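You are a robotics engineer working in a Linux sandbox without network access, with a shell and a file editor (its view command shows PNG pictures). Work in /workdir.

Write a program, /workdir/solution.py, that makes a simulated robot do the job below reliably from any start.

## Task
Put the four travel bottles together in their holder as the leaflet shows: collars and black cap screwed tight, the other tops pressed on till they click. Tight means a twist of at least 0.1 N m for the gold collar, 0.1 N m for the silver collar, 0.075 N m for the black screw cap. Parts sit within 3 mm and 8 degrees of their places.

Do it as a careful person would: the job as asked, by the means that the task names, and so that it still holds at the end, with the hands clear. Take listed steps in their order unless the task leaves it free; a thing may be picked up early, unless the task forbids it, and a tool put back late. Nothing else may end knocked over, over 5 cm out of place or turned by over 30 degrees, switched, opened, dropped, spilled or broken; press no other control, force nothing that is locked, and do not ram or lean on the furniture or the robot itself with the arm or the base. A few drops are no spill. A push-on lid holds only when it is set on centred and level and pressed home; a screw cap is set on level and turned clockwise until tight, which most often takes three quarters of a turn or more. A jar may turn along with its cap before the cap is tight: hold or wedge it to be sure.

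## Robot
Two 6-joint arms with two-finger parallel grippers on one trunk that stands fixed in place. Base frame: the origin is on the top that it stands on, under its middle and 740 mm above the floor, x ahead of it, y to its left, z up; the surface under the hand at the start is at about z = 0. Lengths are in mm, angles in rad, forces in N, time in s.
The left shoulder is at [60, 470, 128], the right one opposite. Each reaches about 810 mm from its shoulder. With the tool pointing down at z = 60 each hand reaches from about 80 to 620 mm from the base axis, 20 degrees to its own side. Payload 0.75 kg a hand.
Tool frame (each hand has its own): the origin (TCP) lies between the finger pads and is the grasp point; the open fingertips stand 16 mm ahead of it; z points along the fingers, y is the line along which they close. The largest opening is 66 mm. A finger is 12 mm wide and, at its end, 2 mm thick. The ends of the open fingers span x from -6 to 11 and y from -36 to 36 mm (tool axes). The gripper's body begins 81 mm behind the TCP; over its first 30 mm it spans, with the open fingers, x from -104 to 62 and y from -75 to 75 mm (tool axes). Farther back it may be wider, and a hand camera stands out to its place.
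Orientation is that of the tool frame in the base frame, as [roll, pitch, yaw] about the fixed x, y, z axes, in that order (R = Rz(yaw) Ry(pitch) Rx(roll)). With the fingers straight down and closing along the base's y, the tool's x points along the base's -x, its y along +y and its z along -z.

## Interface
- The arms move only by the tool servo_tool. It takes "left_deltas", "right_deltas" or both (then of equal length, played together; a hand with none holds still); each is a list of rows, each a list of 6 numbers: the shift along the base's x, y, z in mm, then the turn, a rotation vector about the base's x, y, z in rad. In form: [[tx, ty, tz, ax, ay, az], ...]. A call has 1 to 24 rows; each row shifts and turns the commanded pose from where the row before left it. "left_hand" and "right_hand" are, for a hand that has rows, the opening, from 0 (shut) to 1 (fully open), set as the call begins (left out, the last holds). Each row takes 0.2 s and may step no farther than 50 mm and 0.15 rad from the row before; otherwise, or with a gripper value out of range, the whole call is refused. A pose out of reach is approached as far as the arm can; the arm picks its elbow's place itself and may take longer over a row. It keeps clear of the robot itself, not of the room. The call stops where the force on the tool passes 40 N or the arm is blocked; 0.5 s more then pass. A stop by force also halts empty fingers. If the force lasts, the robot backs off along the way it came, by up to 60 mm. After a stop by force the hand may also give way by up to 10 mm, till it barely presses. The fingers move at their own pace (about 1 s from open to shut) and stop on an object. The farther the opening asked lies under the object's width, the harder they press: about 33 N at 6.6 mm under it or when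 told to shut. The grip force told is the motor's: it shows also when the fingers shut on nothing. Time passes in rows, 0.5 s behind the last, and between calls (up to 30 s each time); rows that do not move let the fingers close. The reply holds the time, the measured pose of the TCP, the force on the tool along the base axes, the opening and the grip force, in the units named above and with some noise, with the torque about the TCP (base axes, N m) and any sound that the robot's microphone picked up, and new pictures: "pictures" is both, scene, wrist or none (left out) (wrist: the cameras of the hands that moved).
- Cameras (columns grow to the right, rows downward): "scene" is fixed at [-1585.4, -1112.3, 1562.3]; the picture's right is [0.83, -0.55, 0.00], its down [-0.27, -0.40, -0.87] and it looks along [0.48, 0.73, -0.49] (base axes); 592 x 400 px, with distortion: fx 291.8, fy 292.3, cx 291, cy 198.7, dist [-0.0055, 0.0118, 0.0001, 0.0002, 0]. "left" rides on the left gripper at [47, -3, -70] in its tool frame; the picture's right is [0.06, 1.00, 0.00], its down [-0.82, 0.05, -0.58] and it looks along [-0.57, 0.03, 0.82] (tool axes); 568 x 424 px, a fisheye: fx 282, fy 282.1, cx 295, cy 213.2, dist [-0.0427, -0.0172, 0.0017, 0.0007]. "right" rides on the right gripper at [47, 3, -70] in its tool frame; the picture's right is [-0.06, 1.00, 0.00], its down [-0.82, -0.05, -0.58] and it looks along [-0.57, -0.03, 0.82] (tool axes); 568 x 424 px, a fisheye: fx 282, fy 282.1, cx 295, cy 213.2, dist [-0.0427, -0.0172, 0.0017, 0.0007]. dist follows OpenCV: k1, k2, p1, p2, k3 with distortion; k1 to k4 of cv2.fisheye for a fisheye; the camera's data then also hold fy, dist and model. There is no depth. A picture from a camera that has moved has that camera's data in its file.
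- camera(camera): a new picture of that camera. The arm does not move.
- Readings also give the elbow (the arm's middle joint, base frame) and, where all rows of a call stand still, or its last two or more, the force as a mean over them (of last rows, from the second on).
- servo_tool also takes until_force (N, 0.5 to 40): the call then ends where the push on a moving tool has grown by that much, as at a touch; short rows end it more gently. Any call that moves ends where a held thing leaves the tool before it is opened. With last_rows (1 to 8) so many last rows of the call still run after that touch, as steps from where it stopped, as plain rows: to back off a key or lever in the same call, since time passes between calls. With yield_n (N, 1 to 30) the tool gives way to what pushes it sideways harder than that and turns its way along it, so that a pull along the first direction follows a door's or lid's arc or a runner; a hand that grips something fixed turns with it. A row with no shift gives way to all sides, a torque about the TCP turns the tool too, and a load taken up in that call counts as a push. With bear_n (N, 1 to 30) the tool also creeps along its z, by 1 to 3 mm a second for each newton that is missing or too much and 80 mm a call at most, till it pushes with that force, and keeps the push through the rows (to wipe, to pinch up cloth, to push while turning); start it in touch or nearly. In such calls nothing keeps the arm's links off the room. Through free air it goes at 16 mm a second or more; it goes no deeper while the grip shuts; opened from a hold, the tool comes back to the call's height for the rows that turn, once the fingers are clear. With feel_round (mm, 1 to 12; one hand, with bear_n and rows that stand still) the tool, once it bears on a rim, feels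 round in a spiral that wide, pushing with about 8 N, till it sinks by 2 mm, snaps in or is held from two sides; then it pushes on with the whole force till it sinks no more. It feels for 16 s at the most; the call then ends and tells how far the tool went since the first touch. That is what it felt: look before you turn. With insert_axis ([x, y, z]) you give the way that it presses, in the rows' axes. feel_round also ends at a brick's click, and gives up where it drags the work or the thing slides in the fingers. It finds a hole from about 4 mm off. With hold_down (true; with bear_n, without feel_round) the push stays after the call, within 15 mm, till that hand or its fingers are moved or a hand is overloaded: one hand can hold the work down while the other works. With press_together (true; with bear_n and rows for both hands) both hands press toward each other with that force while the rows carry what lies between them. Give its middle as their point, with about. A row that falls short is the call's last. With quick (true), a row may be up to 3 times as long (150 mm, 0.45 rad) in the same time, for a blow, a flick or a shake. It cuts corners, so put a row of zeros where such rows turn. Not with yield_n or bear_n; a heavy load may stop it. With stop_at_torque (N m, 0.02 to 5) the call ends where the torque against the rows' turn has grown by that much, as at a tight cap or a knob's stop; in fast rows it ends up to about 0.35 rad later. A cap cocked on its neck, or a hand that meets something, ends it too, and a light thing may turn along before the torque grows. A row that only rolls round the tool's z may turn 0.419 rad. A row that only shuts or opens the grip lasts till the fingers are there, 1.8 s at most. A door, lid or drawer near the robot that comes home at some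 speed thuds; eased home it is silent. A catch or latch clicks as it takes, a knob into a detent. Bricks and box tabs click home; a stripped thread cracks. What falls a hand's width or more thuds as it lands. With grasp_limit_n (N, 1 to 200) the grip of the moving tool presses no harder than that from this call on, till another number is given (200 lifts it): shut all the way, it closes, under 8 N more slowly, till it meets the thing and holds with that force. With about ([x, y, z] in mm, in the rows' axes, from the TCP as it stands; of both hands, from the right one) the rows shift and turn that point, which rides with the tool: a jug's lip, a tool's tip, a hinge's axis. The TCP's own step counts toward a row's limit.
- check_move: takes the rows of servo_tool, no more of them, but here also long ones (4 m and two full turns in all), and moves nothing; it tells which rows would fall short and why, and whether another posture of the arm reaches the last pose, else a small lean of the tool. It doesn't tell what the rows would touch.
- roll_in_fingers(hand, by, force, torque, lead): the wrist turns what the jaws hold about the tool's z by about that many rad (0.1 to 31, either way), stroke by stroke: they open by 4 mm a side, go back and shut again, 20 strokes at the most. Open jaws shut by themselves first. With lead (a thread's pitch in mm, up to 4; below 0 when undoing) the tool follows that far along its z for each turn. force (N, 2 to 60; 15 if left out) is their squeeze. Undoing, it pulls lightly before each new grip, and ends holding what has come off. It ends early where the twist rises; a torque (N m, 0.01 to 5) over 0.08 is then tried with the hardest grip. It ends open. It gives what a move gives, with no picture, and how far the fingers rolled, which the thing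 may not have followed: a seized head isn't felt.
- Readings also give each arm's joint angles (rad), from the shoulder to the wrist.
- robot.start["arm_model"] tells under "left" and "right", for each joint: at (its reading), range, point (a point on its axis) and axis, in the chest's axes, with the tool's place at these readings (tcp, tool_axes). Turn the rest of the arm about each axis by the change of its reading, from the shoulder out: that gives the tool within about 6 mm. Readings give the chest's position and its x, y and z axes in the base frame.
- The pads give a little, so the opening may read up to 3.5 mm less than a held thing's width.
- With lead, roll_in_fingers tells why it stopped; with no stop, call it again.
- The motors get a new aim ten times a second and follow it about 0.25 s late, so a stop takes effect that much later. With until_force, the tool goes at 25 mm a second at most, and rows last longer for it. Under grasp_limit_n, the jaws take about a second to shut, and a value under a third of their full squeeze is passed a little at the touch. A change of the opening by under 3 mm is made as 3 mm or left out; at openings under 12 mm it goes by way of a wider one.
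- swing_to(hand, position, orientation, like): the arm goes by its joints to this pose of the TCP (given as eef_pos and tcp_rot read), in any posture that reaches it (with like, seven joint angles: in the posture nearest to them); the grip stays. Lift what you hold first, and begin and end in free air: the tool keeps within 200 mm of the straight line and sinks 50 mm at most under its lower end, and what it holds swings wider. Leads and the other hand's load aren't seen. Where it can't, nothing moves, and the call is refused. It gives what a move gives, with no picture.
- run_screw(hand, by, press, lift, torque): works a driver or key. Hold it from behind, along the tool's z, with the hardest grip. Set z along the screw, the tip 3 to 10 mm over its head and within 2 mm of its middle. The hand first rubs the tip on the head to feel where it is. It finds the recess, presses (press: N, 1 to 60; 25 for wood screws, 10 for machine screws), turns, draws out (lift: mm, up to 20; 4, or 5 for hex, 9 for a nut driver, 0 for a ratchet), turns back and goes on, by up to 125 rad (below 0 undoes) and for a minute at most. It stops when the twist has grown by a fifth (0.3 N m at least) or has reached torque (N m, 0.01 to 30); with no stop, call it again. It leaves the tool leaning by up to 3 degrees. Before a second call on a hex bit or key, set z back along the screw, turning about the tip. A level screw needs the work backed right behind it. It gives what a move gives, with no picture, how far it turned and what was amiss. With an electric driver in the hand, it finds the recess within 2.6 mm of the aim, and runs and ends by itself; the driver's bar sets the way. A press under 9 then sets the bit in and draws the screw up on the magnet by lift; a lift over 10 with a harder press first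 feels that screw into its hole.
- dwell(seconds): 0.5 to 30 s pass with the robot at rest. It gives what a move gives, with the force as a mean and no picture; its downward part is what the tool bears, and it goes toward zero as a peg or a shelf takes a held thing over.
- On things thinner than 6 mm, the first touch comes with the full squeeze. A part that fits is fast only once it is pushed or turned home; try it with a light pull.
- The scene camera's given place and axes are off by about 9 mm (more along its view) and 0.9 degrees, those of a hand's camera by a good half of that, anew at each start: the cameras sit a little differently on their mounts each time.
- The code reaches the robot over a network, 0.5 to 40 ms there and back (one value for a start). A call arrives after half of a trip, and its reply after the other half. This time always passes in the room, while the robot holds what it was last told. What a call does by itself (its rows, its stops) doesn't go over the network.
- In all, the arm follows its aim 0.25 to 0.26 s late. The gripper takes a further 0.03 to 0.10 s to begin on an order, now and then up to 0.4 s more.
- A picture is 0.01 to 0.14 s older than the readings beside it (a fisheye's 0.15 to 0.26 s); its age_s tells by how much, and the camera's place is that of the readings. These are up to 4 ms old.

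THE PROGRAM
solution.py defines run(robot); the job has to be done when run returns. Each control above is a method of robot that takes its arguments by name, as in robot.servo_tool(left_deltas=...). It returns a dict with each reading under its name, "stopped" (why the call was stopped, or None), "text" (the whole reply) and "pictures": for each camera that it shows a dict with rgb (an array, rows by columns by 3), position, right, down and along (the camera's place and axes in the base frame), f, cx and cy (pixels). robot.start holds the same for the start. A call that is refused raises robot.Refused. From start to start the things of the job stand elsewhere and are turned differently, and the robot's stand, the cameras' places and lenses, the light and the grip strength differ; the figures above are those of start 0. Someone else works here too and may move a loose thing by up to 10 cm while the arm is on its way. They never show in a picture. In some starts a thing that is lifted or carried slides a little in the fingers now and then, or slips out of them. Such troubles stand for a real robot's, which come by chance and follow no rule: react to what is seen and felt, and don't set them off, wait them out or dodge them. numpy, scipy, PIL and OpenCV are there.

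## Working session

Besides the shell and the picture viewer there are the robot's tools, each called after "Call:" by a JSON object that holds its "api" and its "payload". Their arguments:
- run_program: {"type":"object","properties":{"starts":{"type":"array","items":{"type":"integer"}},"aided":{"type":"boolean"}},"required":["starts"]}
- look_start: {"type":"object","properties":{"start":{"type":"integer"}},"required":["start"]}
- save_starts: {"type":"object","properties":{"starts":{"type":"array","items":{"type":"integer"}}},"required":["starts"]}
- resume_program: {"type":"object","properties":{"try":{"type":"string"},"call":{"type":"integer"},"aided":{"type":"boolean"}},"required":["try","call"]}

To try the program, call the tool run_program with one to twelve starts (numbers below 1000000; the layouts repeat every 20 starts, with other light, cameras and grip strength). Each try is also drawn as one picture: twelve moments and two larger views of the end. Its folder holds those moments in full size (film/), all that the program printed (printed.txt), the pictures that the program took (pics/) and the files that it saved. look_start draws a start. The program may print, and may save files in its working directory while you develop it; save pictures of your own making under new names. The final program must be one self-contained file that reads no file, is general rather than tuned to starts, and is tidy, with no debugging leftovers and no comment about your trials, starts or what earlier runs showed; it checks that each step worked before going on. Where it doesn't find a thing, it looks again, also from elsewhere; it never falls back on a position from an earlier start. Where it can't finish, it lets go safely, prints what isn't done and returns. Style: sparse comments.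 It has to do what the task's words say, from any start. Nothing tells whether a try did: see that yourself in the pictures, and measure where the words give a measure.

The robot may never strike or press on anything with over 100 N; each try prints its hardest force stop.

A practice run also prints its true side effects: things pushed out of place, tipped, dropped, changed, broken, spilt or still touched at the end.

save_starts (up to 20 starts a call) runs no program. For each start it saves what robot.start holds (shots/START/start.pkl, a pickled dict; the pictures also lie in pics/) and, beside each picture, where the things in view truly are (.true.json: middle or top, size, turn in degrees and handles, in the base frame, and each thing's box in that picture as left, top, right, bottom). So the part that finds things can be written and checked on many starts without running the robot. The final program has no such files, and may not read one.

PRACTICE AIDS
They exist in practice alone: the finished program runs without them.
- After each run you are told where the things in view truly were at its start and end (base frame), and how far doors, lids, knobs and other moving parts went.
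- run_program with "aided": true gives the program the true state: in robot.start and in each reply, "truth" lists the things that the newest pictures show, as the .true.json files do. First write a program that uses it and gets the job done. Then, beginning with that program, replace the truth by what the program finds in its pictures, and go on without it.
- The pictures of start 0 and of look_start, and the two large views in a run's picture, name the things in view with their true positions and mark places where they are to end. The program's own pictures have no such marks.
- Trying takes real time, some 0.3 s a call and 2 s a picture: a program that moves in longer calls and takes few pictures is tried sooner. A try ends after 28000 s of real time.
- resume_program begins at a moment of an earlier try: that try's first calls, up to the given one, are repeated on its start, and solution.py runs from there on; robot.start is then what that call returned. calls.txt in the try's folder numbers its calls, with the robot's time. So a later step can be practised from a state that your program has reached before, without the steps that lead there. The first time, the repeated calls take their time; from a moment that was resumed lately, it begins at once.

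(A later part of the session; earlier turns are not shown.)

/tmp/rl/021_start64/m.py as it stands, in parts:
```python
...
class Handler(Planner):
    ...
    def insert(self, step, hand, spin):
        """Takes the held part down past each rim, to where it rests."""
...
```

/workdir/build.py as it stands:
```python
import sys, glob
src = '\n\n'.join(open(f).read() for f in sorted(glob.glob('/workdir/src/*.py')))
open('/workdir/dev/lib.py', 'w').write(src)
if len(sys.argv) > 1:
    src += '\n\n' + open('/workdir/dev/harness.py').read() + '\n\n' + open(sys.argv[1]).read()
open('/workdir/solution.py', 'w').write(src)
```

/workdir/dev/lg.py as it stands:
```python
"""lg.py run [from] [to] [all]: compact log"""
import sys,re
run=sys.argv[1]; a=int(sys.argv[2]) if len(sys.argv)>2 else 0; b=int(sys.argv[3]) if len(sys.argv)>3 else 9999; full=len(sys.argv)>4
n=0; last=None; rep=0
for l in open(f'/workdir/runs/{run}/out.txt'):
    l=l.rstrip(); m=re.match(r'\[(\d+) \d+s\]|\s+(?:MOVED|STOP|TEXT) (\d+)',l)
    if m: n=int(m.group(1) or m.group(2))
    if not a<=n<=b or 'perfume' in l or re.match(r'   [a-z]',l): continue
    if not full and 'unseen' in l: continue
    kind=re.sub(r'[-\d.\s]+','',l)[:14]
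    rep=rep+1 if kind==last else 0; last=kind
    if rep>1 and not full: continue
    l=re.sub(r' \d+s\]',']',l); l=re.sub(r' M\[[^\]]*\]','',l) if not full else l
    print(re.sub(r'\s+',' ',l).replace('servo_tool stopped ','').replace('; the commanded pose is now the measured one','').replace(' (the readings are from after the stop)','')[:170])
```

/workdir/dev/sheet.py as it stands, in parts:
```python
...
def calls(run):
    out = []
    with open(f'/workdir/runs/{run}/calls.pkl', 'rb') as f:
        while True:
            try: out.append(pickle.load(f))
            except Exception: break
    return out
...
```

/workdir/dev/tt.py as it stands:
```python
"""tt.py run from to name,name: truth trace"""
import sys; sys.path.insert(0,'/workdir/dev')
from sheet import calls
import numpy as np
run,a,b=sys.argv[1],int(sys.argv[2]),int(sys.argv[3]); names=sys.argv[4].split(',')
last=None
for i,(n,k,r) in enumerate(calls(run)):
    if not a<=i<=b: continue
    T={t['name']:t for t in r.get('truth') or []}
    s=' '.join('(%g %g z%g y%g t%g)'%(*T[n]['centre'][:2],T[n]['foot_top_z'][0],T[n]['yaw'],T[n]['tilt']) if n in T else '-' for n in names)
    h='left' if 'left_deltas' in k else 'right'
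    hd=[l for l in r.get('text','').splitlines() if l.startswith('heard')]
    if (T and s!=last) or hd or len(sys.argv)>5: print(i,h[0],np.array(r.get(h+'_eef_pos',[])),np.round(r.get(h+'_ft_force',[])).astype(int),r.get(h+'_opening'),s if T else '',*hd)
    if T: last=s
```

```bash
cd /workdir && python dev/tt.py 021_start60 214 262 'dropper bottle,pipette,silver collar' all; python dev/tt.py 021_start60 200 206 'dropper bottle,pipette,silver collar' all
```

```text
214 l [285.6 -46.1 117.9] [  6 -14   1] 22.7 (289 -55 z8 y90 t0) (291 -55 z18 y-29 t0) (290 -56 z94 y-173 t0)
215 l [286.  -46.2 109.5] [ 2 -2  4] 22.7 (289 -55 z8 y90 t0) (291 -55 z18 y-29 t0) (290 -56 z86 y-173 t1)
216 l [286.2 -46.1 106.5] [ 2 -2  3] 22.7 (289 -55 z8 y90 t0) (291 -55 z18 y-29 t0) (290 -56 z82 y-173 t1)
217 l [286.9 -47.3  99.1] [ 1 -1  5] 22.7 (290 -56 z8 y90 t0) (290 -57 z18 y-30 t0) (290 -57 z75 y-174 t0)
218 l [286.3 -46.   95.3] [0 0 7] 22.7 (290 -55 z8 y90 t1) (290 -55 z18 y-11 t1) (290 -56 z71 y-177 t1)
219 l [286.8 -46.8  95. ] [ 2 -4  7] 22.7 (290 -56 z8 y90 t1) (290 -56 z18 y-11 t1) (290 -57 z71 y-177 t1)
220 l [287.  -46.8  95.2] [ 3 -4  3] 22.7 (290 -56 z8 y90 t1) (291 -56 z18 y-11 t1) (290 -57 z71 y-177 t1)
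221 l [287.6 -48.   95.6] [ 3 -6  1] 41.8 (290 -55 z8 y90 t0) (290 -55 z18 y-11 t0) (290 -55 z71 y-177 t0)
222 l [286.7 -48.7 129.1] [ 0  0 -5] 41.8 (290 -55 z8 y90 t0) (290 -55 z18 y-11 t0) (290 -55 z71 y-177 t0)
223 l [287.  -49.7 133.2] [-9 18 -4] 41.8 (290 -55 z8 y90 t0) (290 -55 z18 y-11 t0) (290 -55 z71 y-177 t0)
224 l [284.8 -50.3 106.6] [-1  1 -2] 41.8 (290 -55 z8 y90 t0) (290 -55 z18 y-11 t0) (290 -55 z71 y-177 t0)
225 l [286.8 -51.   98.8] [ 11 -22   1] 41.8 (290 -55 z8 y90 t0) (290 -55 z18 y-11 t0) (290 -55 z71 y-177 t0)
226 l [287.5 -50.7  99. ] [ 12 -22   2] 41.8 (290 -55 z8 y90 t0) (290 -55 z18 y-11 t0) (290 -55 z71 y-177 t0)
227 l [287.1 -49.  102.8] [-4  8 -6] 23.0 (290 -55 z11 y90 t0) (290 -54 z21 y-11 t0) (290 -55 z75 y-177 t0)
228 l [287.9 -48.5  99. ] [  7 -13   9] 23.0 (291 -54 z8 y90 t1) (291 -54 z18 y-12 t1) (291 -53 z71 y172 t1)
229 l [287.8 -48.1  98.6] [-8 15  0] 23.0 (291 -54 z8 y90 t1) (291 -53 z18 y-12 t1) (291 -53 z71 y161 t1)
230 l [287.7 -48.   98.4] [-7 13  0] 23.0 (291 -54 z8 y90 t1) (291 -53 z18 y-12 t1) (291 -53 z71 y150 t1)
231 l [288.1 -47.9  98.2] [-8 14 -1] 23.0 (291 -54 z8 y90 t2) (291 -53 z18 y-12 t2) (291 -53 z71 y139 t2)
232 l [288.2 -48.6  98. ] [ 3 -9  8] 23.0 (291 -54 z8 y90 t1) (291 -54 z18 y-12 t1) (291 -54 z71 y129 t1)
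233 l [288.1 -49.1  97.6] [  4 -12   8] 23.0 (291 -55 z8 y89 t1) (291 -54 z18 y-12 t1) (291 -54 z71 y118 t1)
234 l [288.2 -49.4  97.4] [-2  2  2] 23.0 (291 -55 z8 y89 t1) (291 -54 z18 y-12 t1) (291 -55 z71 y107 t1)
235 l [288.  -49.9  97.2] [ 0 -4  5] 23.0 (291 -55 z8 y89 t1) (291 -55 z18 y-12 t1) (291 -55 z71 y96 t1)
236 l [287.7 -50.2  97. ] [-9 14  0] 23.0 (291 -55 z8 y89 t1) (291 -55 z18 y-12 t1) (291 -56 z71 y85 t1)
237 l [286.8 -50.6  96.5] [-6  9  0] 23.0 (290 -55 z8 y90 t1) (291 -55 z18 y-12 t1) (290 -56 z71 y74 t1)
238 l [286.3 -50.8  96.4] [-8 12  1] 23.0 (290 -55 z8 y90 t2) (290 -55 z18 y-12 t2) (290 -56 z70 y63 t2)
239 l [285.8 -51.1  96.6] [-4  7  2] 23.0 (290 -55 z8 y90 t2) (290 -56 z18 y-11 t2) (289 -57 z70 y52 t2)
240 l [285.4 -51.2  96.5] [  7 -14  10] 23.0 (290 -56 z8 y90 t2) (290 -56 z18 y-12 t2) (289 -57 z70 y41 t2)
241 l [284.9 -50.8  96.4] [-3  3  4] 23.0 (289 -55 z8 y89 t2) (289 -55 z18 y-12 t2) (288 -56 z70 y30 t2)
242 l [284.7 -49.9  96. ] [-8 17  0] 23.0 (289 -55 z8 y89 t2) (289 -55 z18 y-12 t2) (288 -56 z70 y19 t2)
243 l [284.3 -49.5  95.8] [-8 16  0] 23.0 (289 -55 z8 y89 t2) (289 -55 z18 y-12 t2) (288 -55 z70 y8 t2)
244 l [284.8 -49.1  95.5] [ 2 -3  5] 23.0 (289 -55 z8 y89 t2) (289 -54 z18 y-12 t2) (288 -55 z70 y-2 t2)
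245 l [285.2 -49.1  95.3] [ 2 -4  5] 23.0 (290 -55 z8 y89 t2) (290 -54 z18 y-12 t2) (289 -55 z70 y-13 t2)
246 l [285.6 -48.4  94.5] [-5 11  1] 23.0 (290 -54 z8 y89 t1) (290 -54 z18 y-12 t1) (289 -54 z70 y-24 t1)
247 l [286.6 -48.9  94. ] [  7 -15  10] 23.0 (290 -55 z8 y89 t0) (291 -54 z18 y-12 t0) (290 -55 z70 y-35 t1)
248 l [286.8 -49.1  93.5] [  7 -16  10] 23.0 (290 -55 z8 y88 t0) (291 -54 z18 y-13 t0) (290 -55 z70 y-45 t0)
249 l [287.  -49.1  93.2] [-7 14  0] 23.0 (290 -55 z8 y88 t0) (291 -54 z18 y-13 t0) (290 -55 z69 y-56 t0)
250 l [286.7 -50.   92.9] [  7 -15  10] 23.0 (290 -55 z8 y88 t0) (291 -55 z18 y-13 t0) (290 -55 z69 y-67 t1)
251 l [286.5 -50.2  92.7] [-6 14  0] 23.0 (290 -55 z8 y88 t1) (291 -55 z18 y-13 t1) (290 -56 z69 y-77 t1)
252 l [286.3 -51.2  92.6] [ 2 -4  5] 23.0 (290 -56 z8 y88 t2) (291 -56 z18 y-13 t2) (290 -57 z69 y-88 t2)
253 l [285.9 -51.7  92.4] [-6 12  1] 23.0 (290 -56 z8 y89 t2) (290 -56 z18 y-12 t2) (290 -57 z69 y-99 t2)
254 l [285.4 -52.9  92.8] [ 2 -8  7] 23.0 (289 -56 z8 y90 t3) (290 -57 z18 y-12 t3) (289 -58 z69 y-110 t3)
255 l [284.1 -53.5  92.9] [-6 11  1] 23.0 (289 -57 z8 y90 t5) (289 -57 z19 y-11 t5) (288 -59 z69 y-120 t5)
256 l [283.4 -54.9  92.8] [  3 -10   9] 22.7 (289 -57 z8 y90 t6) (288 -58 z19 y-12 t6) (287 -60 z69 y-131 t6)
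257 l [283.2 -54.6  93.1] [-2  4 -3] 22.7 (289 -57 z8 y90 t6) (288 -58 z19 y-12 t6) (287 -60 z69 y-131 t6)
258 l [282.8 -54.   92.9] [-1  1 -2] 41.8 (291 -54 z12 y90 t2) (292 -54 z22 y-11 t2) (293 -54 z72 y-131 t2)
259 l [280.6 -55.5 132.1] [-6 14 -3] 41.8 (267 -61 z26 y126 t91) (256 -69 z30 y-48 t89) (240 -81 z24 y-54 t91)
260 l [284.  -51.9 134.3] [-1  1 -2] 41.8 (267 -61 z26 y126 t90) (256 -69 z30 y-46 t88) (240 -81 z24 y-54 t90)
261 l [288.  -48.3 131.5] [ 2 -6 -1] 41.8 (267 -61 z26 y126 t90) (256 -69 z30 y-46 t88) (240 -81 z24 y-54 t90)
262 l [287.5 -50.2 113.4] [ 10 -19   3] 41.8 (267 -61 z26 y126 t90) (256 -69 z30 y-46 t88) (240 -81 z24 y-54 t90)
200 r [ 481.2 -233.4  152.4] [13  8  2] 65.9 (289 -55 z8 y90 t0) (291 -55 z18 y-29 t0) (383 147 z0 y-143 t0)
201 r [ 481.2 -233.4  152.4] [13  7  2] 65.9 (289 -55 z8 y90 t0) (291 -55 z18 y-29 t0) (383 147 z0 y-143 t0)
202 r [ 481.2 -233.4  152.4] [13  7  2] 65.9 (289 -55 z8 y90 t0) (291 -55 z18 y-29 t0) (383 147 z0 y-143 t0)
203 r [ 481.2 -233.4  152.4] [14  8  3] 65.9 (289 -55 z8 y90 t0) (291 -55 z18 y-29 t0) (383 147 z0 y-143 t0)
204 r [ 481.2 -233.4  152.4] [13  7  2] 65.9 (289 -55 z8 y90 t0) (291 -55 z18 y-29 t0) (383 147 z0 y-143 t0)
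205 r [ 481.1 -233.4  152.4] [13  7  2] 65.9 (289 -55 z8 y90 t0) (291 -55 z18 y-29 t0) (383 147 z0 y-143 t0)
206 r [ 249.1 -479.1  258.5] [5 2 5] 65.9 (289 -55 z8 y90 t0) (291 -55 z18 y-29 t0) (383 147 z0 y-143 t0)
```

```bash
cd /workdir && head -5 runs/021_start68/calls.txt | cut -c1-200; sed -n 292,300p runs/021_start68/calls.txt | cut -c1-200; sed -n 256,261p runs/021_start60/calls.txt | cut -c1-200; rm -f /tmp/o.png; python - <<'EOF'
import sys; sys.path.insert(0,'dev')
from sheet import calls
import numpy as np, cv2
ims=[]
for run,ids in (('021_start68',(292,297)),('021_start60',(224,259))):
    for i,(n,k,r) in enumerate(calls(run)):
        if i in ids:
            im=r['pictures']['left']['rgb'][60:360,130:460]; ims.append(cv2.resize(im,None,fx=1.7,fy=1.7,interpolation=cv2.INTER_CUBIC))
cv2.imwrite('/tmp/o.png',np.vstack([np.hstack(ims[:2]),np.hstack(ims[2:])])[...,::-1])
EOF
```

```text
1 3.1 s servo_tool
2 5.5 s servo_tool
3 8.0 s servo_tool
4 11.1 s servo_tool
5 13.9 s servo_tool
292 553.5 s servo_tool
293 554.9 s servo_tool
294 556.0 s servo_tool
295 556.9 s servo_tool
296 559.0 s servo_tool
297 560.8 s servo_tool
298 566.3 s servo_tool
299 567.0 s servo_tool
300 568.6 s servo_tool
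256 557.4 s servo_tool
257 558.3 s servo_tool
258 559.5 s servo_tool
259 561.2 s servo_tool
260 566.9 s servo_tool
261 571.8 s servo_tool
```

View /tmp/o.png

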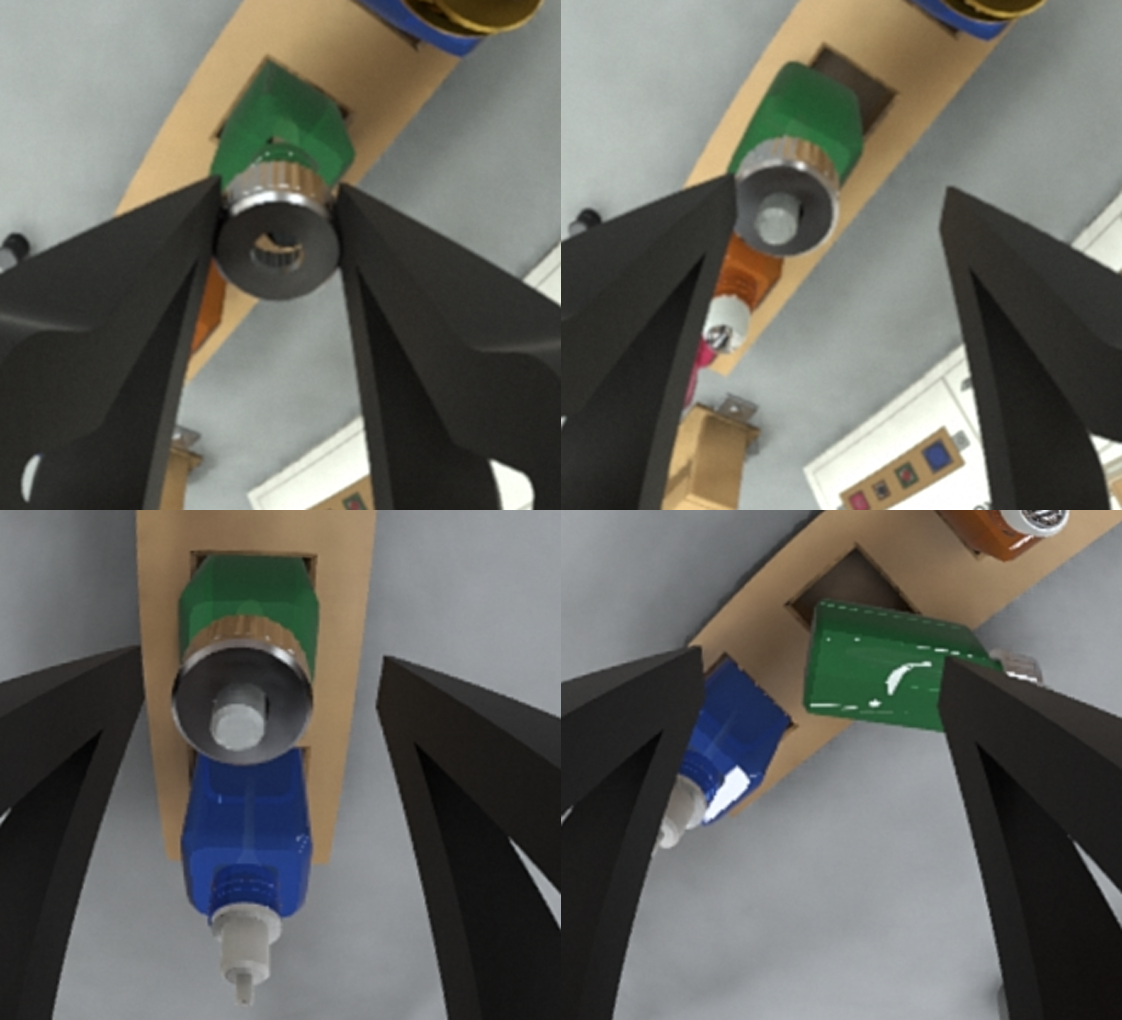

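```bash
cd /workdir && cat > solution.py <<'EOF'
import numpy as np, cv2
def run(robot):
    def show(tag, r):
        T = {t['name']: t for t in r.get('truth') or []}
        print(tag, r['left_eef_pos'], r['left_opening'], r['left_finger_force'], r['left_ft_force'],
              *[(T[n]['centre'], T[n]['foot_top_z'], T[n]['yaw'], T[n]['tilt']) for n in ('dropper bottle', 'pipette', 'silver collar') if n in T])
        if 'left' in r.get('pictures', {}): cv2.imwrite(f'x_{tag}.png', r['pictures']['left']['rgb'][..., ::-1])
    Z = [[0] * 6]
    show('0', robot.start)
    show('a', robot.servo_tool(left_deltas=Z * 2, left_hand=0.6363636363636364, pictures='wrist'))
    show('b', robot.servo_tool(left_deltas=Z * 5, pictures='wrist'))
    show('c', robot.servo_tool(left_deltas=Z * 3, left_hand=.8, pictures='wrist'))
    show('d', robot.servo_tool(left_deltas=Z * 3, left_hand=1, pictures='wrist'))
    for k in range(4):
        show(f'e{k}', robot.servo_tool(left_deltas=[[0, 0, 5, 0, 0, 0]] * 2 + Z, pictures='wrist'))
EOF
```

```text
(no output)
```

Call:
{"api": "resume_program", "payload": {"try": "021_start68", "call": 295, "aided": true}}

```text
start 68: the program ran to its end; ended at 568 s after 8 calls; force stops 0; side effects: none; picture: runs/022_start68/film.png
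truly, at the start (base frame, mm): spray bottle middle [199.0, 188.0, 37.0], turned -68.0 degrees; dropper bottle middle [181.0, 358.0, 34.0], turned -105.0 degrees; roller bottle middle [237.0, 64.0, 37.0], turned -87.0 degrees; dabber bottle middle [376.0, 214.0, 27.0], turned 151.0 degrees; spray pump middle [350.0, -253.0, 51.0], turned -90.0 degrees; pipette middle [350.0, -298.0, 49.0], turned -90.0 degrees; gold collar middle [355.0, 44.0, 7.0], turned 55.0 degrees; spray head middle [220.0, -126.0, 7.0], turned -124.0 degrees; blue cap middle [259.0, -253.0, 17.0], turned 12.0 degrees; silver collar middle [421.0, 311.0, 7.0], turned 65.0 degrees; red bulb middle [317.0, 166.0, 9.0], turned 34.0 degrees; roller ball middle [222.0, -102.0, 7.0], turned 180.0 degrees; black screw cap middle [183.0, -405.0, 11.0], turned 60.0 degrees; glass stopper middle [350.0, -388.0, 64.0], turned -90.0 degrees; bottle leaflet middle [523.0, -36.0, 133.0], turned -91.0 degrees
truly, at the end (base frame, mm): spray bottle middle [290.0, 60.0, 45.0], turned -89.0 degrees; dropper bottle middle [291.0, -5.0, 42.0], turned -90.0 degrees; roller bottle middle [290.0, -63.0, 45.0], turned -90.0 degrees; dabber bottle middle [290.0, -121.0, 35.0], turned 180.0 degrees; spray pump middle [289.0, 60.0, 63.0], turned -153.0 degrees; pipette middle [290.0, -5.0, 55.0], turned -51.0 degrees; gold collar middle [290.0, 60.0, 80.0], turned -124.0 degrees; spray head middle [220.0, -126.0, 7.0], turned -124.0 degrees; blue cap middle [259.0, -253.0, 17.0], turned 12.0 degrees; silver collar middle [291.0, -5.0, 78.0], turned 35.0 degrees; red bulb middle [317.0, 166.0, 9.0], turned 34.0 degrees; roller ball middle [290.0, -63.0, 86.0], turned -36.0 degrees; black screw cap middle [183.0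, -405.0, 11.0], turned 60.0 degrees; glass stopper middle [290.0, -121.0, 56.0], turned -46.0 degrees; bottle leaflet middle [524.0, -36.0, 133.0], turned -91.0 degrees
0 [291.9, -4.0, 89.2] 22.9 27.3 [-5.3, 11.8, -2.7] ([290.0, -6.0, 44.0], [10.0, 78.0], -89.0, 1) ([290.0, -6.0, 57.0], [20.0, 94.0], -48.0, 1) ([290.0, -6.0, 81.0], [73.0, 88.0], 36.0, 1)
a [292.5, -3.8, 89.1] 41.8 0.1 [-1.0, 3.1, -1.3] ([287.0, -7.0, 46.0], [9.0, 82.0], -90.0, 7) ([286.0, -9.0, 59.0], [21.0, 96.0], -48.0, 7) ([284.0, -10.0, 82.0], [73.0, 91.0], 36.0, 7)
b [292.5, -3.8, 89.1] 41.8 0.2 [-1.8, 2.8, -0.7] ([287.0, -7.0, 46.0], [9.0, 82.0], -90.0, 7) ([286.0, -9.0, 59.0], [21.0, 96.0], -48.0, 7) ([284.0, -10.0, 82.0], [73.0, 91.0], 36.0, 7)
c [292.3, -4.1, 89.1] 52.9 0.1 [0.2, -1.5, 0.8] ([291.0, -5.0, 42.0], [8.0, 76.0], -90.0, 0) ([290.0, -5.0, 55.0], [18.0, 92.0], -51.0, 0) ([291.0, -5.0, 78.0], [71.0, 85.0], 35.0, 0)
d [292.0, -4.5, 89.2] 65.9 0.0 [1.6, -3.0, 1.1] ([291.0, -5.0, 42.0], [8.0, 76.0], -90.0, 0) ([290.0, -5.0, 55.0], [18.0, 92.0], -51.0, 0) ([291.0, -5.0, 78.0], [71.0, 85.0], 35.0, 0)
e0 [292.2, -5.0, 98.5] 65.9 0.0 [-4.3, 11.0, -3.4] ([291.0, -5.0, 42.0], [8.0, 76.0], -90.0, 0) ([290.0, -5.0, 55.0], [18.0, 92.0], -51.0, 0) ([291.0, -5.0, 78.0], [71.0, 85.0], 35.0, 0)
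e1 [292.0, -4.6, 106.5] 65.9 0.0 [-3.9, 7.3, -4.0] ([291.0, -5.0, 42.0], [8.0, 76.0], -90.0, 0) ([290.0, -5.0, 55.0], [18.0, 92.0], -51.0, 0) ([291.0, -5.0, 78.0], [71.0, 85.0], 35.0, 0)
e2 [291.9, -4.8, 115.8] 65.9 0.0 [-2.6, 6.1, -4.3] ([291.0, -5.0, 42.0], [8.0, 76.0], -90.0, 0) ([290.0, -5.0, 55.0], [18.0, 92.0], -51.0, 0) ([291.0, -5.0, 78.0], [71.0, 85.0], 35.0, 0)
e3 [292.1, -5.5, 126.6] 65.9 0.0 [-3.6, 7.4, -4.6] ([291.0, -5.0, 42.0], [8.0, 76.0], -90.0, 0) ([290.0, -5.0, 55.0], [18.0, 92.0], -51.0, 0) ([291.0, -5.0, 78.0], [71.0, 85.0], 35.0, 0)
```

```bash
cd /workdir && cat > dev/mkres.py <<'EOF'
"""mkres.py run from to 'tail code' : a program that replays recorded calls from+1..to, then runs the tail"""
import sys; sys.path.insert(0,'/workdir/dev')
from sheet import calls
run,a,b,names,tail=sys.argv[1],int(sys.argv[2]),int(sys.argv[3]),sys.argv[4].split(','),sys.argv[5]
C=[(i,n,k) for i,(n,k,r) in enumerate(calls(run)) if a<i<=b]
for _,_,k in C:
    if 'pictures' in k: k['pictures']='none'
    for x in k:
        if x.endswith('_hand'): k[x]=float(k[x])
h='left' if 'left_deltas' in C[-1][2] else 'right'
open('/workdir/solution.py','w').write(f'''import numpy as np, cv2
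C={C!r}
h={h!r}; Z=[[0]*6]
def run(robot):
    def show(tag, r):
        T = {{t['name']: t for t in r.get('truth') or []}}
        print(tag, r[h+'_eef_pos'], r[h+'_opening'], r[h+'_finger_force'], *['(%g %g z%g y%g t%g)'%(*T[n]['centre'][:2], T[n]['foot_top_z'][0], T[n]['yaw'], T[n]['tilt']) for n in {names!r} if n in T], r['stopped'] or '', 'snap'*('snap' in r['text']))
        if h in r.get('pictures', {{}}): cv2.imwrite(f'x_{{tag}}.png', r['pictures'][h]['rgb'][..., ::-1])
    def go(tag, rows, op=None, **k):
        if op is not None: k[h+'_hand']=op/66
        show(tag, robot.servo_tool(**{{h+'_deltas': rows}}, **k))
    for i,n,k in C:
        r=getattr(robot,n)(**k)
        if i>{b}-3: show(i, r)
'''+'\n'.join('    '+l for l in tail.split('\n'))+'\n')
EOF
python dev/mkres.py 021_start68 283 293 'dropper bottle,pipette,silver collar' "go('a',Z*2,42,pictures='wrist')
go('b',Z*3,66)"; rm -f /tmp/o.png; python - <<'EOF'
import cv2, numpy as np
ims=[cv2.resize(cv2.imread(f'/workdir/runs/022_start68/x_{t}.png')[110:260,170:400],None,fx=3,fy=3,interpolation=cv2.INTER_CUBIC) for t in 'ac']
cv2.imwrite('/tmp/o.png',(255*(np.hstack(ims)/255)**.6).astype(np.uint8))
EOF
```

```text
(no output)
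```

View /tmp/o.png

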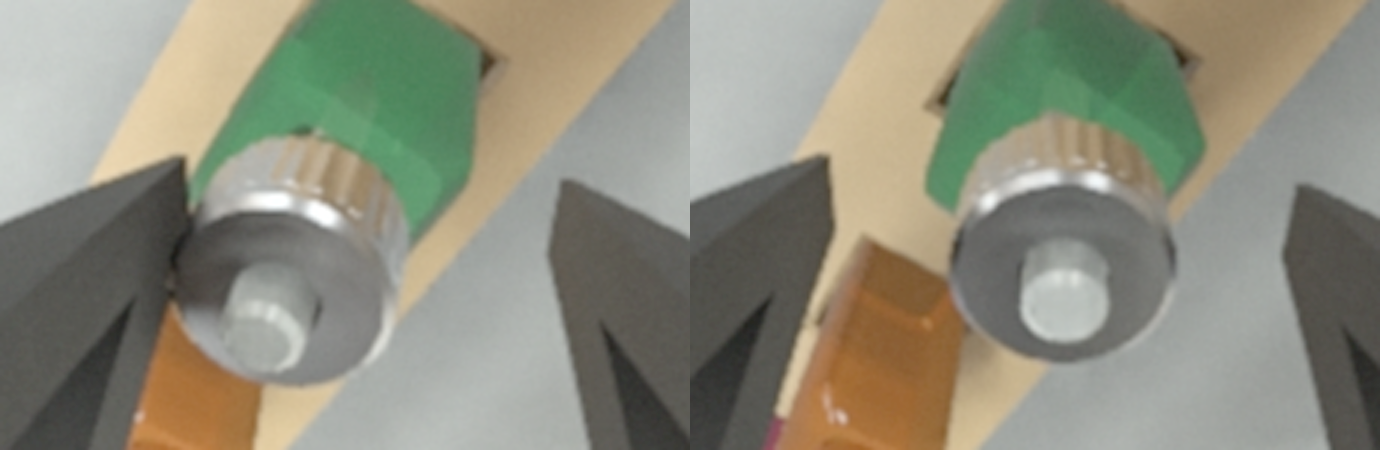

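Call:
{"api": "resume_program", "payload": {"try": "021_start68", "call": 283, "aided": true}}

```text
start 68: the program ran to its end; ended at 558 s after 12 calls; force stops 0; side effects: none; picture: runs/023_start68/film.png
truly, at the start (base frame, mm): spray bottle middle [199.0, 188.0, 37.0], turned -68.0 degrees; dropper bottle middle [181.0, 358.0, 34.0], turned -105.0 degrees; roller bottle middle [237.0, 64.0, 37.0], turned -87.0 degrees; dabber bottle middle [376.0, 214.0, 27.0], turned 151.0 degrees; spray pump middle [350.0, -253.0, 51.0], turned -90.0 degrees; pipette middle [350.0, -298.0, 49.0], turned -90.0 degrees; gold collar middle [355.0, 44.0, 7.0], turned 55.0 degrees; spray head middle [220.0, -126.0, 7.0], turned -124.0 degrees; blue cap middle [259.0, -253.0, 17.0], turned 12.0 degrees; silver collar middle [421.0, 311.0, 7.0], turned 65.0 degrees; red bulb middle [317.0, 166.0, 9.0], turned 34.0 degrees; roller ball middle [222.0, -102.0, 7.0], turned 180.0 degrees; black screw cap middle [183.0, -405.0, 11.0], turned 60.0 degrees; glass stopper middle [350.0, -388.0, 64.0], turned -90.0 degrees; bottle leaflet middle [523.0, -36.0, 133.0], turned -91.0 degrees
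truly, at the end (base frame, mm): spray bottle middle [290.0, 60.0, 45.0], turned -89.0 degrees; dropper bottle middle [290.0, -6.0, 42.0], turned -89.0 degrees; roller bottle middle [290.0, -63.0, 45.0], turned -90.0 degrees; dabber bottle middle [290.0, -121.0, 35.0], turned 180.0 degrees; spray pump middle [289.0, 60.0, 63.0], turned -153.0 degrees; pipette middle [291.0, -4.0, 55.0], turned -60.0 degrees; gold collar middle [290.0, 60.0, 80.0], turned -124.0 degrees; spray head middle [220.0, -126.0, 7.0], turned -124.0 degrees; blue cap middle [259.0, -253.0, 17.0], turned 12.0 degrees; silver collar middle [290.0, -6.0, 87.0], turned 33.0 degrees; red bulb middle [317.0, 166.0, 9.0], turned 34.0 degrees; roller ball middle [290.0, -63.0, 86.0], turned -36.0 degrees; black screw cap middle [183.0, -405.0, 11.0], turned 60.0 degrees; glass stopper middle [290.0, -121.0, 56.0], turned -46.0 degrees; bottle leaflet middle [524.0, -36.0, 133.0], turned -91.0 degrees
291 [290.7, -2.3, 99.5] 22.9 27.0 (290 -6 z8 y-90 t0) (291 -4 z18 y-59 t0) (289 -4 z83 y36 t2)  
292 [290.6, -4.4, 97.8] 22.9 27.2 (290 -6 z8 y-90 t0) (291 -4 z18 y-59 t0) (289 -6 z82 y36 t1)  
293 [291.4, -4.9, 96.5] 22.9 27.4 (290 -6 z8 y-89 t0) (291 -4 z18 y-59 t0) (290 -7 z81 y36 t0)  
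a [291.4, -4.5, 96.5] 41.8 0.2 (290 -6 z8 y-89 t0) (291 -4 z18 y-60 t0) (290 -6 z74 y33 t23)  
b [291.2, -4.7, 96.4] 65.9 0.2 (290 -6 z8 y-89 t0) (291 -4 z18 y-60 t0) (290 -6 z74 y33 t23)
```

```bash
cd /workdir && ls runs | tail -5 && head -c 300 solution.py && echo && python build.py && wc -l solution.py && diff -rq src /tmp/src_020
```

```text
021_start67
021_start68
021_start69
022_start68
023_start68
import numpy as np, cv2
C=[(284, 'servo_tool', {'left_deltas': [[-1.5523819653544706, -1.6945659651294704, -8.33868699033522, 0.003616810900049303, -0.00045182044927553623, 0.002505896225846978], [0.40666868580109394, 0.09151900782126177, -4.763932078495827, 0.0007589592632624, -0.001357135133173167
2054 solution.py
Files src/a_geo.py and /tmp/src_020/a_geo.py differ
Files src/d_sight.py and /tmp/src_020/d_sight.py differ
Files src/g_hand.py and /tmp/src_020/g_hand.py differ
Files src/i_plan.py and /tmp/src_020/i_plan.py differ
Files src/k_job.py and /tmp/src_020/k_job.py differ
```

```bash
cd /workdir && python dev/mkres.py 021_start60 257 258 'dropper bottle,pipette,silver collar' "go('a',Z*4,pictures='wrist')
go('b',Z*2,53)
go('c',Z*2,66,pictures='wrist')
for k in range(3): go('e%d'%k,[[0,0,5,0,0,0]]*2+Z)"
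```

```text
(no output)
```

Call:
{"api": "resume_program", "payload": {"try": "021_start60", "call": 257, "aided": true}}

```text
start 60: the program ran to its end; ended at 567 s after 7 calls; force stops 0; side effects: none; picture: runs/024_start60/film.png
truly, at the start (base frame, mm): spray bottle middle [425.0, -16.0, 37.0], turned 166.0 degrees; dropper bottle middle [235.0, 13.0, 34.0], turned 124.0 degrees; roller bottle middle [357.0, -87.0, 37.0], turned -92.0 degrees; dabber bottle middle [369.0, 64.0, 27.0], turned -19.0 degrees; spray pump middle [350.0, -303.0, 51.0], turned -90.0 degrees; pipette middle [350.0, -348.0, 49.0], turned -90.0 degrees; spray head middle [127.0, -56.0, 7.0], turned -122.0 degrees; blue cap middle [403.0, -427.0, 17.0], turned 68.0 degrees; silver collar middle [383.0, 147.0, 7.0], turned -143.0 degrees; red bulb middle [427.0, -186.0, 9.0], turned -10.0 degrees; roller ball middle [455.0, -284.0, 7.0], turned -92.0 degrees; black screw cap middle [347.0, -191.0, 11.0], turned -135.0 degrees; glass stopper middle [350.0, -438.0, 64.0], turned -90.0 degrees; bottle leaflet middle [599.0, -80.0, 133.0], turned -90.0 degrees
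truly, at the end (base frame, mm): spray bottle middle [290.0, 9.0, 45.0], turned 180.0 degrees; dropper bottle middle [290.0, -55.0, 42.0], turned 90.0 degrees; roller bottle middle [290.0, -113.0, 45.0], turned -90.0 degrees; dabber bottle middle [290.0, -170.0, 35.0], turned 90.0 degrees; spray pump middle [289.0, 8.0, 63.0], turned -44.0 degrees; pipette middle [290.0, -55.0, 55.0], turned -16.0 degrees; gold collar middle [441.0, -221.0, 7.0], turned -28.0 degrees; spray head middle [127.0, -56.0, 7.0], turned -122.0 degrees; blue cap middle [403.0, -427.0, 17.0], turned 68.0 degrees; silver collar middle [290.0, -55.0, 76.0], turned -131.0 degrees; red bulb middle [426.0, -183.0, 9.0], turned 74.0 degrees; roller ball middle [290.0, -113.0, 86.0], turned -106.0 degrees; black screw cap middle [347.0, -191.0, 11.0], turned -135.0 degrees; glass stopper middle [290.0, -170.0, 56.0], turned -45.0 degrees; bottle leaflet middle [599.0, -80.0, 133.0], turned -90.0 degrees
258 [282.7, -54.0, 92.7] 41.8 0.1 (291 -54 z12 y90 t2) (292 -54 z22 y-11 t2) (293 -54 z72 y-131 t2)  
a [282.7, -54.0, 92.7] 41.8 0.1 (291 -54 z12 y90 t2) (292 -54 z22 y-11 t2) (293 -54 z72 y-131 t2)  
b [282.8, -53.8, 95.4] 52.6 0.0 (290 -55 z8 y90 t0) (290 -55 z18 y-16 t0) (290 -55 z69 y-131 t0)  
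c [283.0, -54.3, 95.5] 65.9 0.1 (290 -55 z8 y90 t0) (290 -55 z18 y-16 t0) (290 -55 z69 y-131 t0)  
e0 [283.1, -54.5, 112.1] 65.9 0.0 (290 -55 z8 y90 t0) (290 -55 z18 y-16 t0) (290 -55 z69 y-131 t0)  
e1 [283.3, -54.6, 121.4] 65.9 0.0 (290 -55 z8 y90 t0) (290 -55 z18 y-16 t0) (290 -55 z69 y-131 t0)  
e2 [281.1, -56.3, 131.4] 65.9 0.1 (290 -55 z8 y90 t0) (290 -55 z18 y-16 t0) (290 -55 z69 y-131 t0)
```

```bash
cd /workdir && cat > dev/tilts.py <<'EOF'
import sys,glob,re; sys.path.insert(0,'/workdir/dev')
from sheet import calls
import numpy as np
B={'gold collar':'spray bottle','silver collar':'dropper bottle','black screw cap':'roller bottle'}
for d in sorted(glob.glob(f'/workdir/runs/{sys.argv[1]}_*')):
    run=d.split('/')[-1]; sp=[]; last=None
    for l in open(d+'/out.txt'):
        m=re.match(r'\[(\d+) \d+s\] (.*) take (l|r)',l)
        if m: last=int(m.group(1)),m.group(2),m.group(3)
        m=re.match(r'\[(\d+) \d+s\]   stroke',l)
        if m: sp.append((*last,int(m.group(1))))
    if not sp: continue
    C=list(calls(run)); out=[]
    for a,n,h,b in sp:
        t=[x['tilt'] for _,_,r in C[a+4:b+1] for x in r.get('truth') or [] if x['name']==B[n]]
        out.append(f'{n[0]}{h}:{max(t,default=-1)}')
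    print(run,*out)
EOF
python dev/tilts.py 020; python dev/tilts.py 021; python dev/lg.py 021_start62 505 592 all | head -60
```

```text
020_start40 gr:1 gr:2 sl:5 sl:3 br:0 br:1
020_start50 gl:1 gl:1 sl:1 sl:0 bl:0 bl:1
020_start53 gl:0 gl:0 sl:1 sl:1 br:2 br:0
020_start55 gl:0 gl:1 sr:1 sr:1 br:1 br:0
020_start56 gr:4 gr:3 sr:6 sr:6 br:4 br:5
020_start58 gr:1 gr:2 sr:1 sr:1 br:3 br:1
021_start60 sl:6 br:0 br:1
021_start61 gl:1 gl:2 sl:2 sl:2
021_start62 sr:2 sr:2 bl:1 bl:0
021_start63 gl:1 gl:2 sl:1 sl:1 bl:1 bl:3
021_start64 gl:2 gl:0 sl:2 sl:5 bl:2 bl:1
021_start65 br:0 br:1
021_start66 gr:5 gr:2 sl:4 sl:2
021_start67 gl:2 gl:1 br:1 br:1
021_start68 gl:1 gl:1 br:2 br:0
021_start69 gl:3 gl:3 sl:5 sl:3
[508] stroke True 54 10.1rad med 0.14 max 0.30 [0.23 0.26 0.3 0.26 0.28] F[ 1 -5 1] M[ 0.11 -0.1 -0.14] op 20.3 28N
[511] unseen ['roller ball'] ['(243 -8 z75 yaw160 tilt5)']
[511] left FAST [-0. 0.1 -0.3] (240 -13 z72 yaw-149 tilt0) (240 -13 z8 yaw-1 tilt0)
[511] end? [-0.96 0.27]
[513] end: [-0.96 0.27]
[513] red bulb take left 60 [364 101 z9 tilt90] (368 104 z-1 yaw-15 tilt88)
[515] unseen ['dropper bottle', 'silver collar', 'pipette'] ['(240 45 z8 yaw0 tilt0)', '(240 45 z67 yaw-90 tilt0)', '(240 45 z18 yaw-60 tilt0)']
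[516] unseen ['dropper bottle', 'silver collar', 'pipette'] ['(240 45 z8 yaw0 tilt0)', '(240 45 z67 yaw-90 tilt0)', '(240 45 z18 yaw-60 tilt0)']
[522] TROUBLE Trouble('missed') F[ 1 -1 -5] M[-0.12 -0.06 -0.04] op 35.9 0N
[523] red bulb take left 60 [364 101 z9 tilt90] (368 104 z-1 yaw-15 tilt88)
[524] unseen ['dropper bottle', 'silver collar', 'pipette'] ['(240 45 z8 yaw0 tilt0)', '(240 45 z67 yaw-90 tilt0)', '(240 45 z18 yaw-60 tilt0)']
[525] unseen ['dropper bottle', 'silver collar', 'pipette'] ['(240 45 z8 yaw0 tilt0)', '(240 45 z67 yaw-90 tilt0)', '(240 45 z18 yaw-60 tilt0)']
[534] TROUBLE Trouble('missed') F[ 0 1 -6] M[-0.11 -0.07 0. ] op 35.9 0N
[535] red bulb take left 60 [364 101 z9 tilt90] (368 104 z-1 yaw-15 tilt88)
[536] unseen ['dropper bottle', 'silver collar', 'pipette'] ['(240 45 z8 yaw0 tilt0)', '(240 45 z67 yaw-90 tilt0)', '(240 45 z18 yaw-60 tilt0)']
[537] unseen ['dropper bottle', 'silver collar', 'pipette'] ['(240 45 z8 yaw0 tilt0)', '(240 45 z67 yaw-90 tilt0)', '(240 45 z18 yaw-60 tilt0)']
[541] TROUBLE Trouble('missed') F[ 1 -1 -6] M[-0.11 -0.1 0.03] op 35.9 0N
[542] red bulb take left 60 [364 101 z9 tilt90] (368 104 z-1 yaw-15 tilt88)
[543] unseen ['dropper bottle', 'silver collar', 'pipette'] ['(240 45 z8 yaw0 tilt0)', '(240 45 z67 yaw-90 tilt0)', '(240 45 z18 yaw-60 tilt0)']
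[544] unseen ['dropper bottle', 'silver collar', 'pipette'] ['(240 45 z8 yaw0 tilt0)', '(240 45 z67 yaw-90 tilt0)', '(240 45 z18 yaw-60 tilt0)']
[549] TROUBLE Trouble('missed') F[ 0 0 -6] M[-0.14 -0.07 -0.03] op 35.9 0N
[550] red bulb take left 60 [364 101 z9 tilt90] (368 104 z-1 yaw-15 tilt88)
[551] unseen ['dropper bottle', 'silver collar', 'pipette'] ['(240 45 z8 yaw0 tilt0)', '(240 45 z67 yaw-90 tilt0)', '(240 45 z18 yaw-60 tilt0)']
[552] unseen ['dropper bottle', 'silver collar', 'pipette'] ['(240 45 z8 yaw0 tilt0)', '(240 45 z67 yaw-90 tilt0)', '(240 45 z18 yaw-60 tilt0)']
[556] TROUBLE Trouble('missed') F[ 1 1 -5] M[-0.14 -0.1 0.04] op 35.9 0N
[557] red bulb take left 60 [364 101 z9 tilt90] (368 104 z-1 yaw-15 tilt88)
[558] unseen ['dropper bottle', 'silver collar', 'pipette'] ['(240 45 z8 yaw0 tilt0)', '(240 45 z67 yaw-90 tilt0)', '(240 45 z18 yaw-60 tilt0)']
[559] unseen ['dropper bottle', 'silver collar', 'pipette'] ['(240 45 z8 yaw0 tilt0)', '(240 45 z67 yaw-90 tilt0)', '(240 45 z18 yaw-60 tilt0)']
[563] TROUBLE Trouble('missed') F[ 0 0 -5] M[-0.12 -0.1 0. ] op 35.9 0N
[564] red bulb take left 60 [364 101 z9 tilt90] (368 104 z-1 yaw-15 tilt88)
[565] unseen ['dropper bottle', 'silver collar', 'pipette'] ['(240 45 z8 yaw0 tilt0)', '(240 45 z67 yaw-90 tilt0)', '(240 45 z18 yaw-60 tilt0)']
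[566] unseen ['dropper bottle', 'silver collar', 'pipette'] ['(240 45 z8 yaw0 tilt0)', '(240 45 z67 yaw-90 tilt0)', '(240 45 z18 yaw-60 tilt0)']
[570] TROUBLE Trouble('missed') F[ 1 -1 -6] M[-0.13 -0.07 0.01] op 35.9 0N
[571] red bulb take left 60 [364 101 z9 tilt90] (368 104 z-1 yaw-15 tilt88)
[572] unseen ['dropper bottle', 'silver collar', 'pipette'] ['(240 45 z8 yaw0 tilt0)', '(240 45 z67 yaw-90 tilt0)', '(240 45 z18 yaw-60 tilt0)']
[573] unseen ['dropper bottle', 'silver collar', 'pipette'] ['(240 45 z8 yaw0 tilt0)', '(240 45 z67 yaw-90 tilt0)', '(240 45 z18 yaw-60 tilt0)']
 STOP 574 in row 5 (left hand): the force on the tool passed its limit at 45 N
 STOP 575 in row 5 (left hand): the force on the tool passed its limit at 47 N
 STOP 576 in row 5 (left hand): the force on the tool passed its limit at 40 N
 STOP 577 in row 6 (left hand): the force on the tool passed its limit at 51 N
 STOP 578 in row 6 (left hand): the force on the tool passed its limit at 40 N
 STOP 579 in row 5 (left hand): the force on the tool passed its limit at 46 N
 STOP 580 in row 5 (left hand): the force on the tool passed its limit at 49 N
[582] TROUBLE Trouble('missed') F[-1 0 -6] M[-0.14 -0.06 -0.02] op 35.9 0N
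[583] red bulb take left 60 [364 101 z9 tilt90] (368 104 z-1 yaw-15 tilt88)
[584] unseen ['dropper bottle', 'silver collar', 'pipette'] ['(240 45 z8 yaw0 tilt0)', '(240 45 z67 yaw-90 tilt0)', '(240 45 z18 yaw-60 tilt0)']
[585] unseen ['dropper bottle', 'silver collar', 'pipette'] ['(240 45 z8 yaw0 tilt0)', '(240 45 z67 yaw-90 tilt0)', '(240 45 z18 yaw-60 tilt0)']
[589] TROUBLE Trouble('missed') F[ 0 0 -6] M[-0.13 -0.08 0.01] op 35.9 0N
[590] FAILED red bulb
Traceback (most recent call last):
 File "/tmp/rl/021_start62/m.py", line 2154, in co
 try: return _co(d, st)
 ~~~^^^^^^^
 File "/tmp/rl/021_start62/m.py", line 2114, in g
 r = f(s, *a, **k)
 File "/tmp/rl/021_start62/m.py", line 2014, in carry_out
 self.fetch(step)
 ~~~~~~~~~~^^^^^^
 File "/tmp/rl/021_start62/m.py", line 1916, in fetch
 self.take(step, *self.plan(step)).rise(lift, free=False)
```

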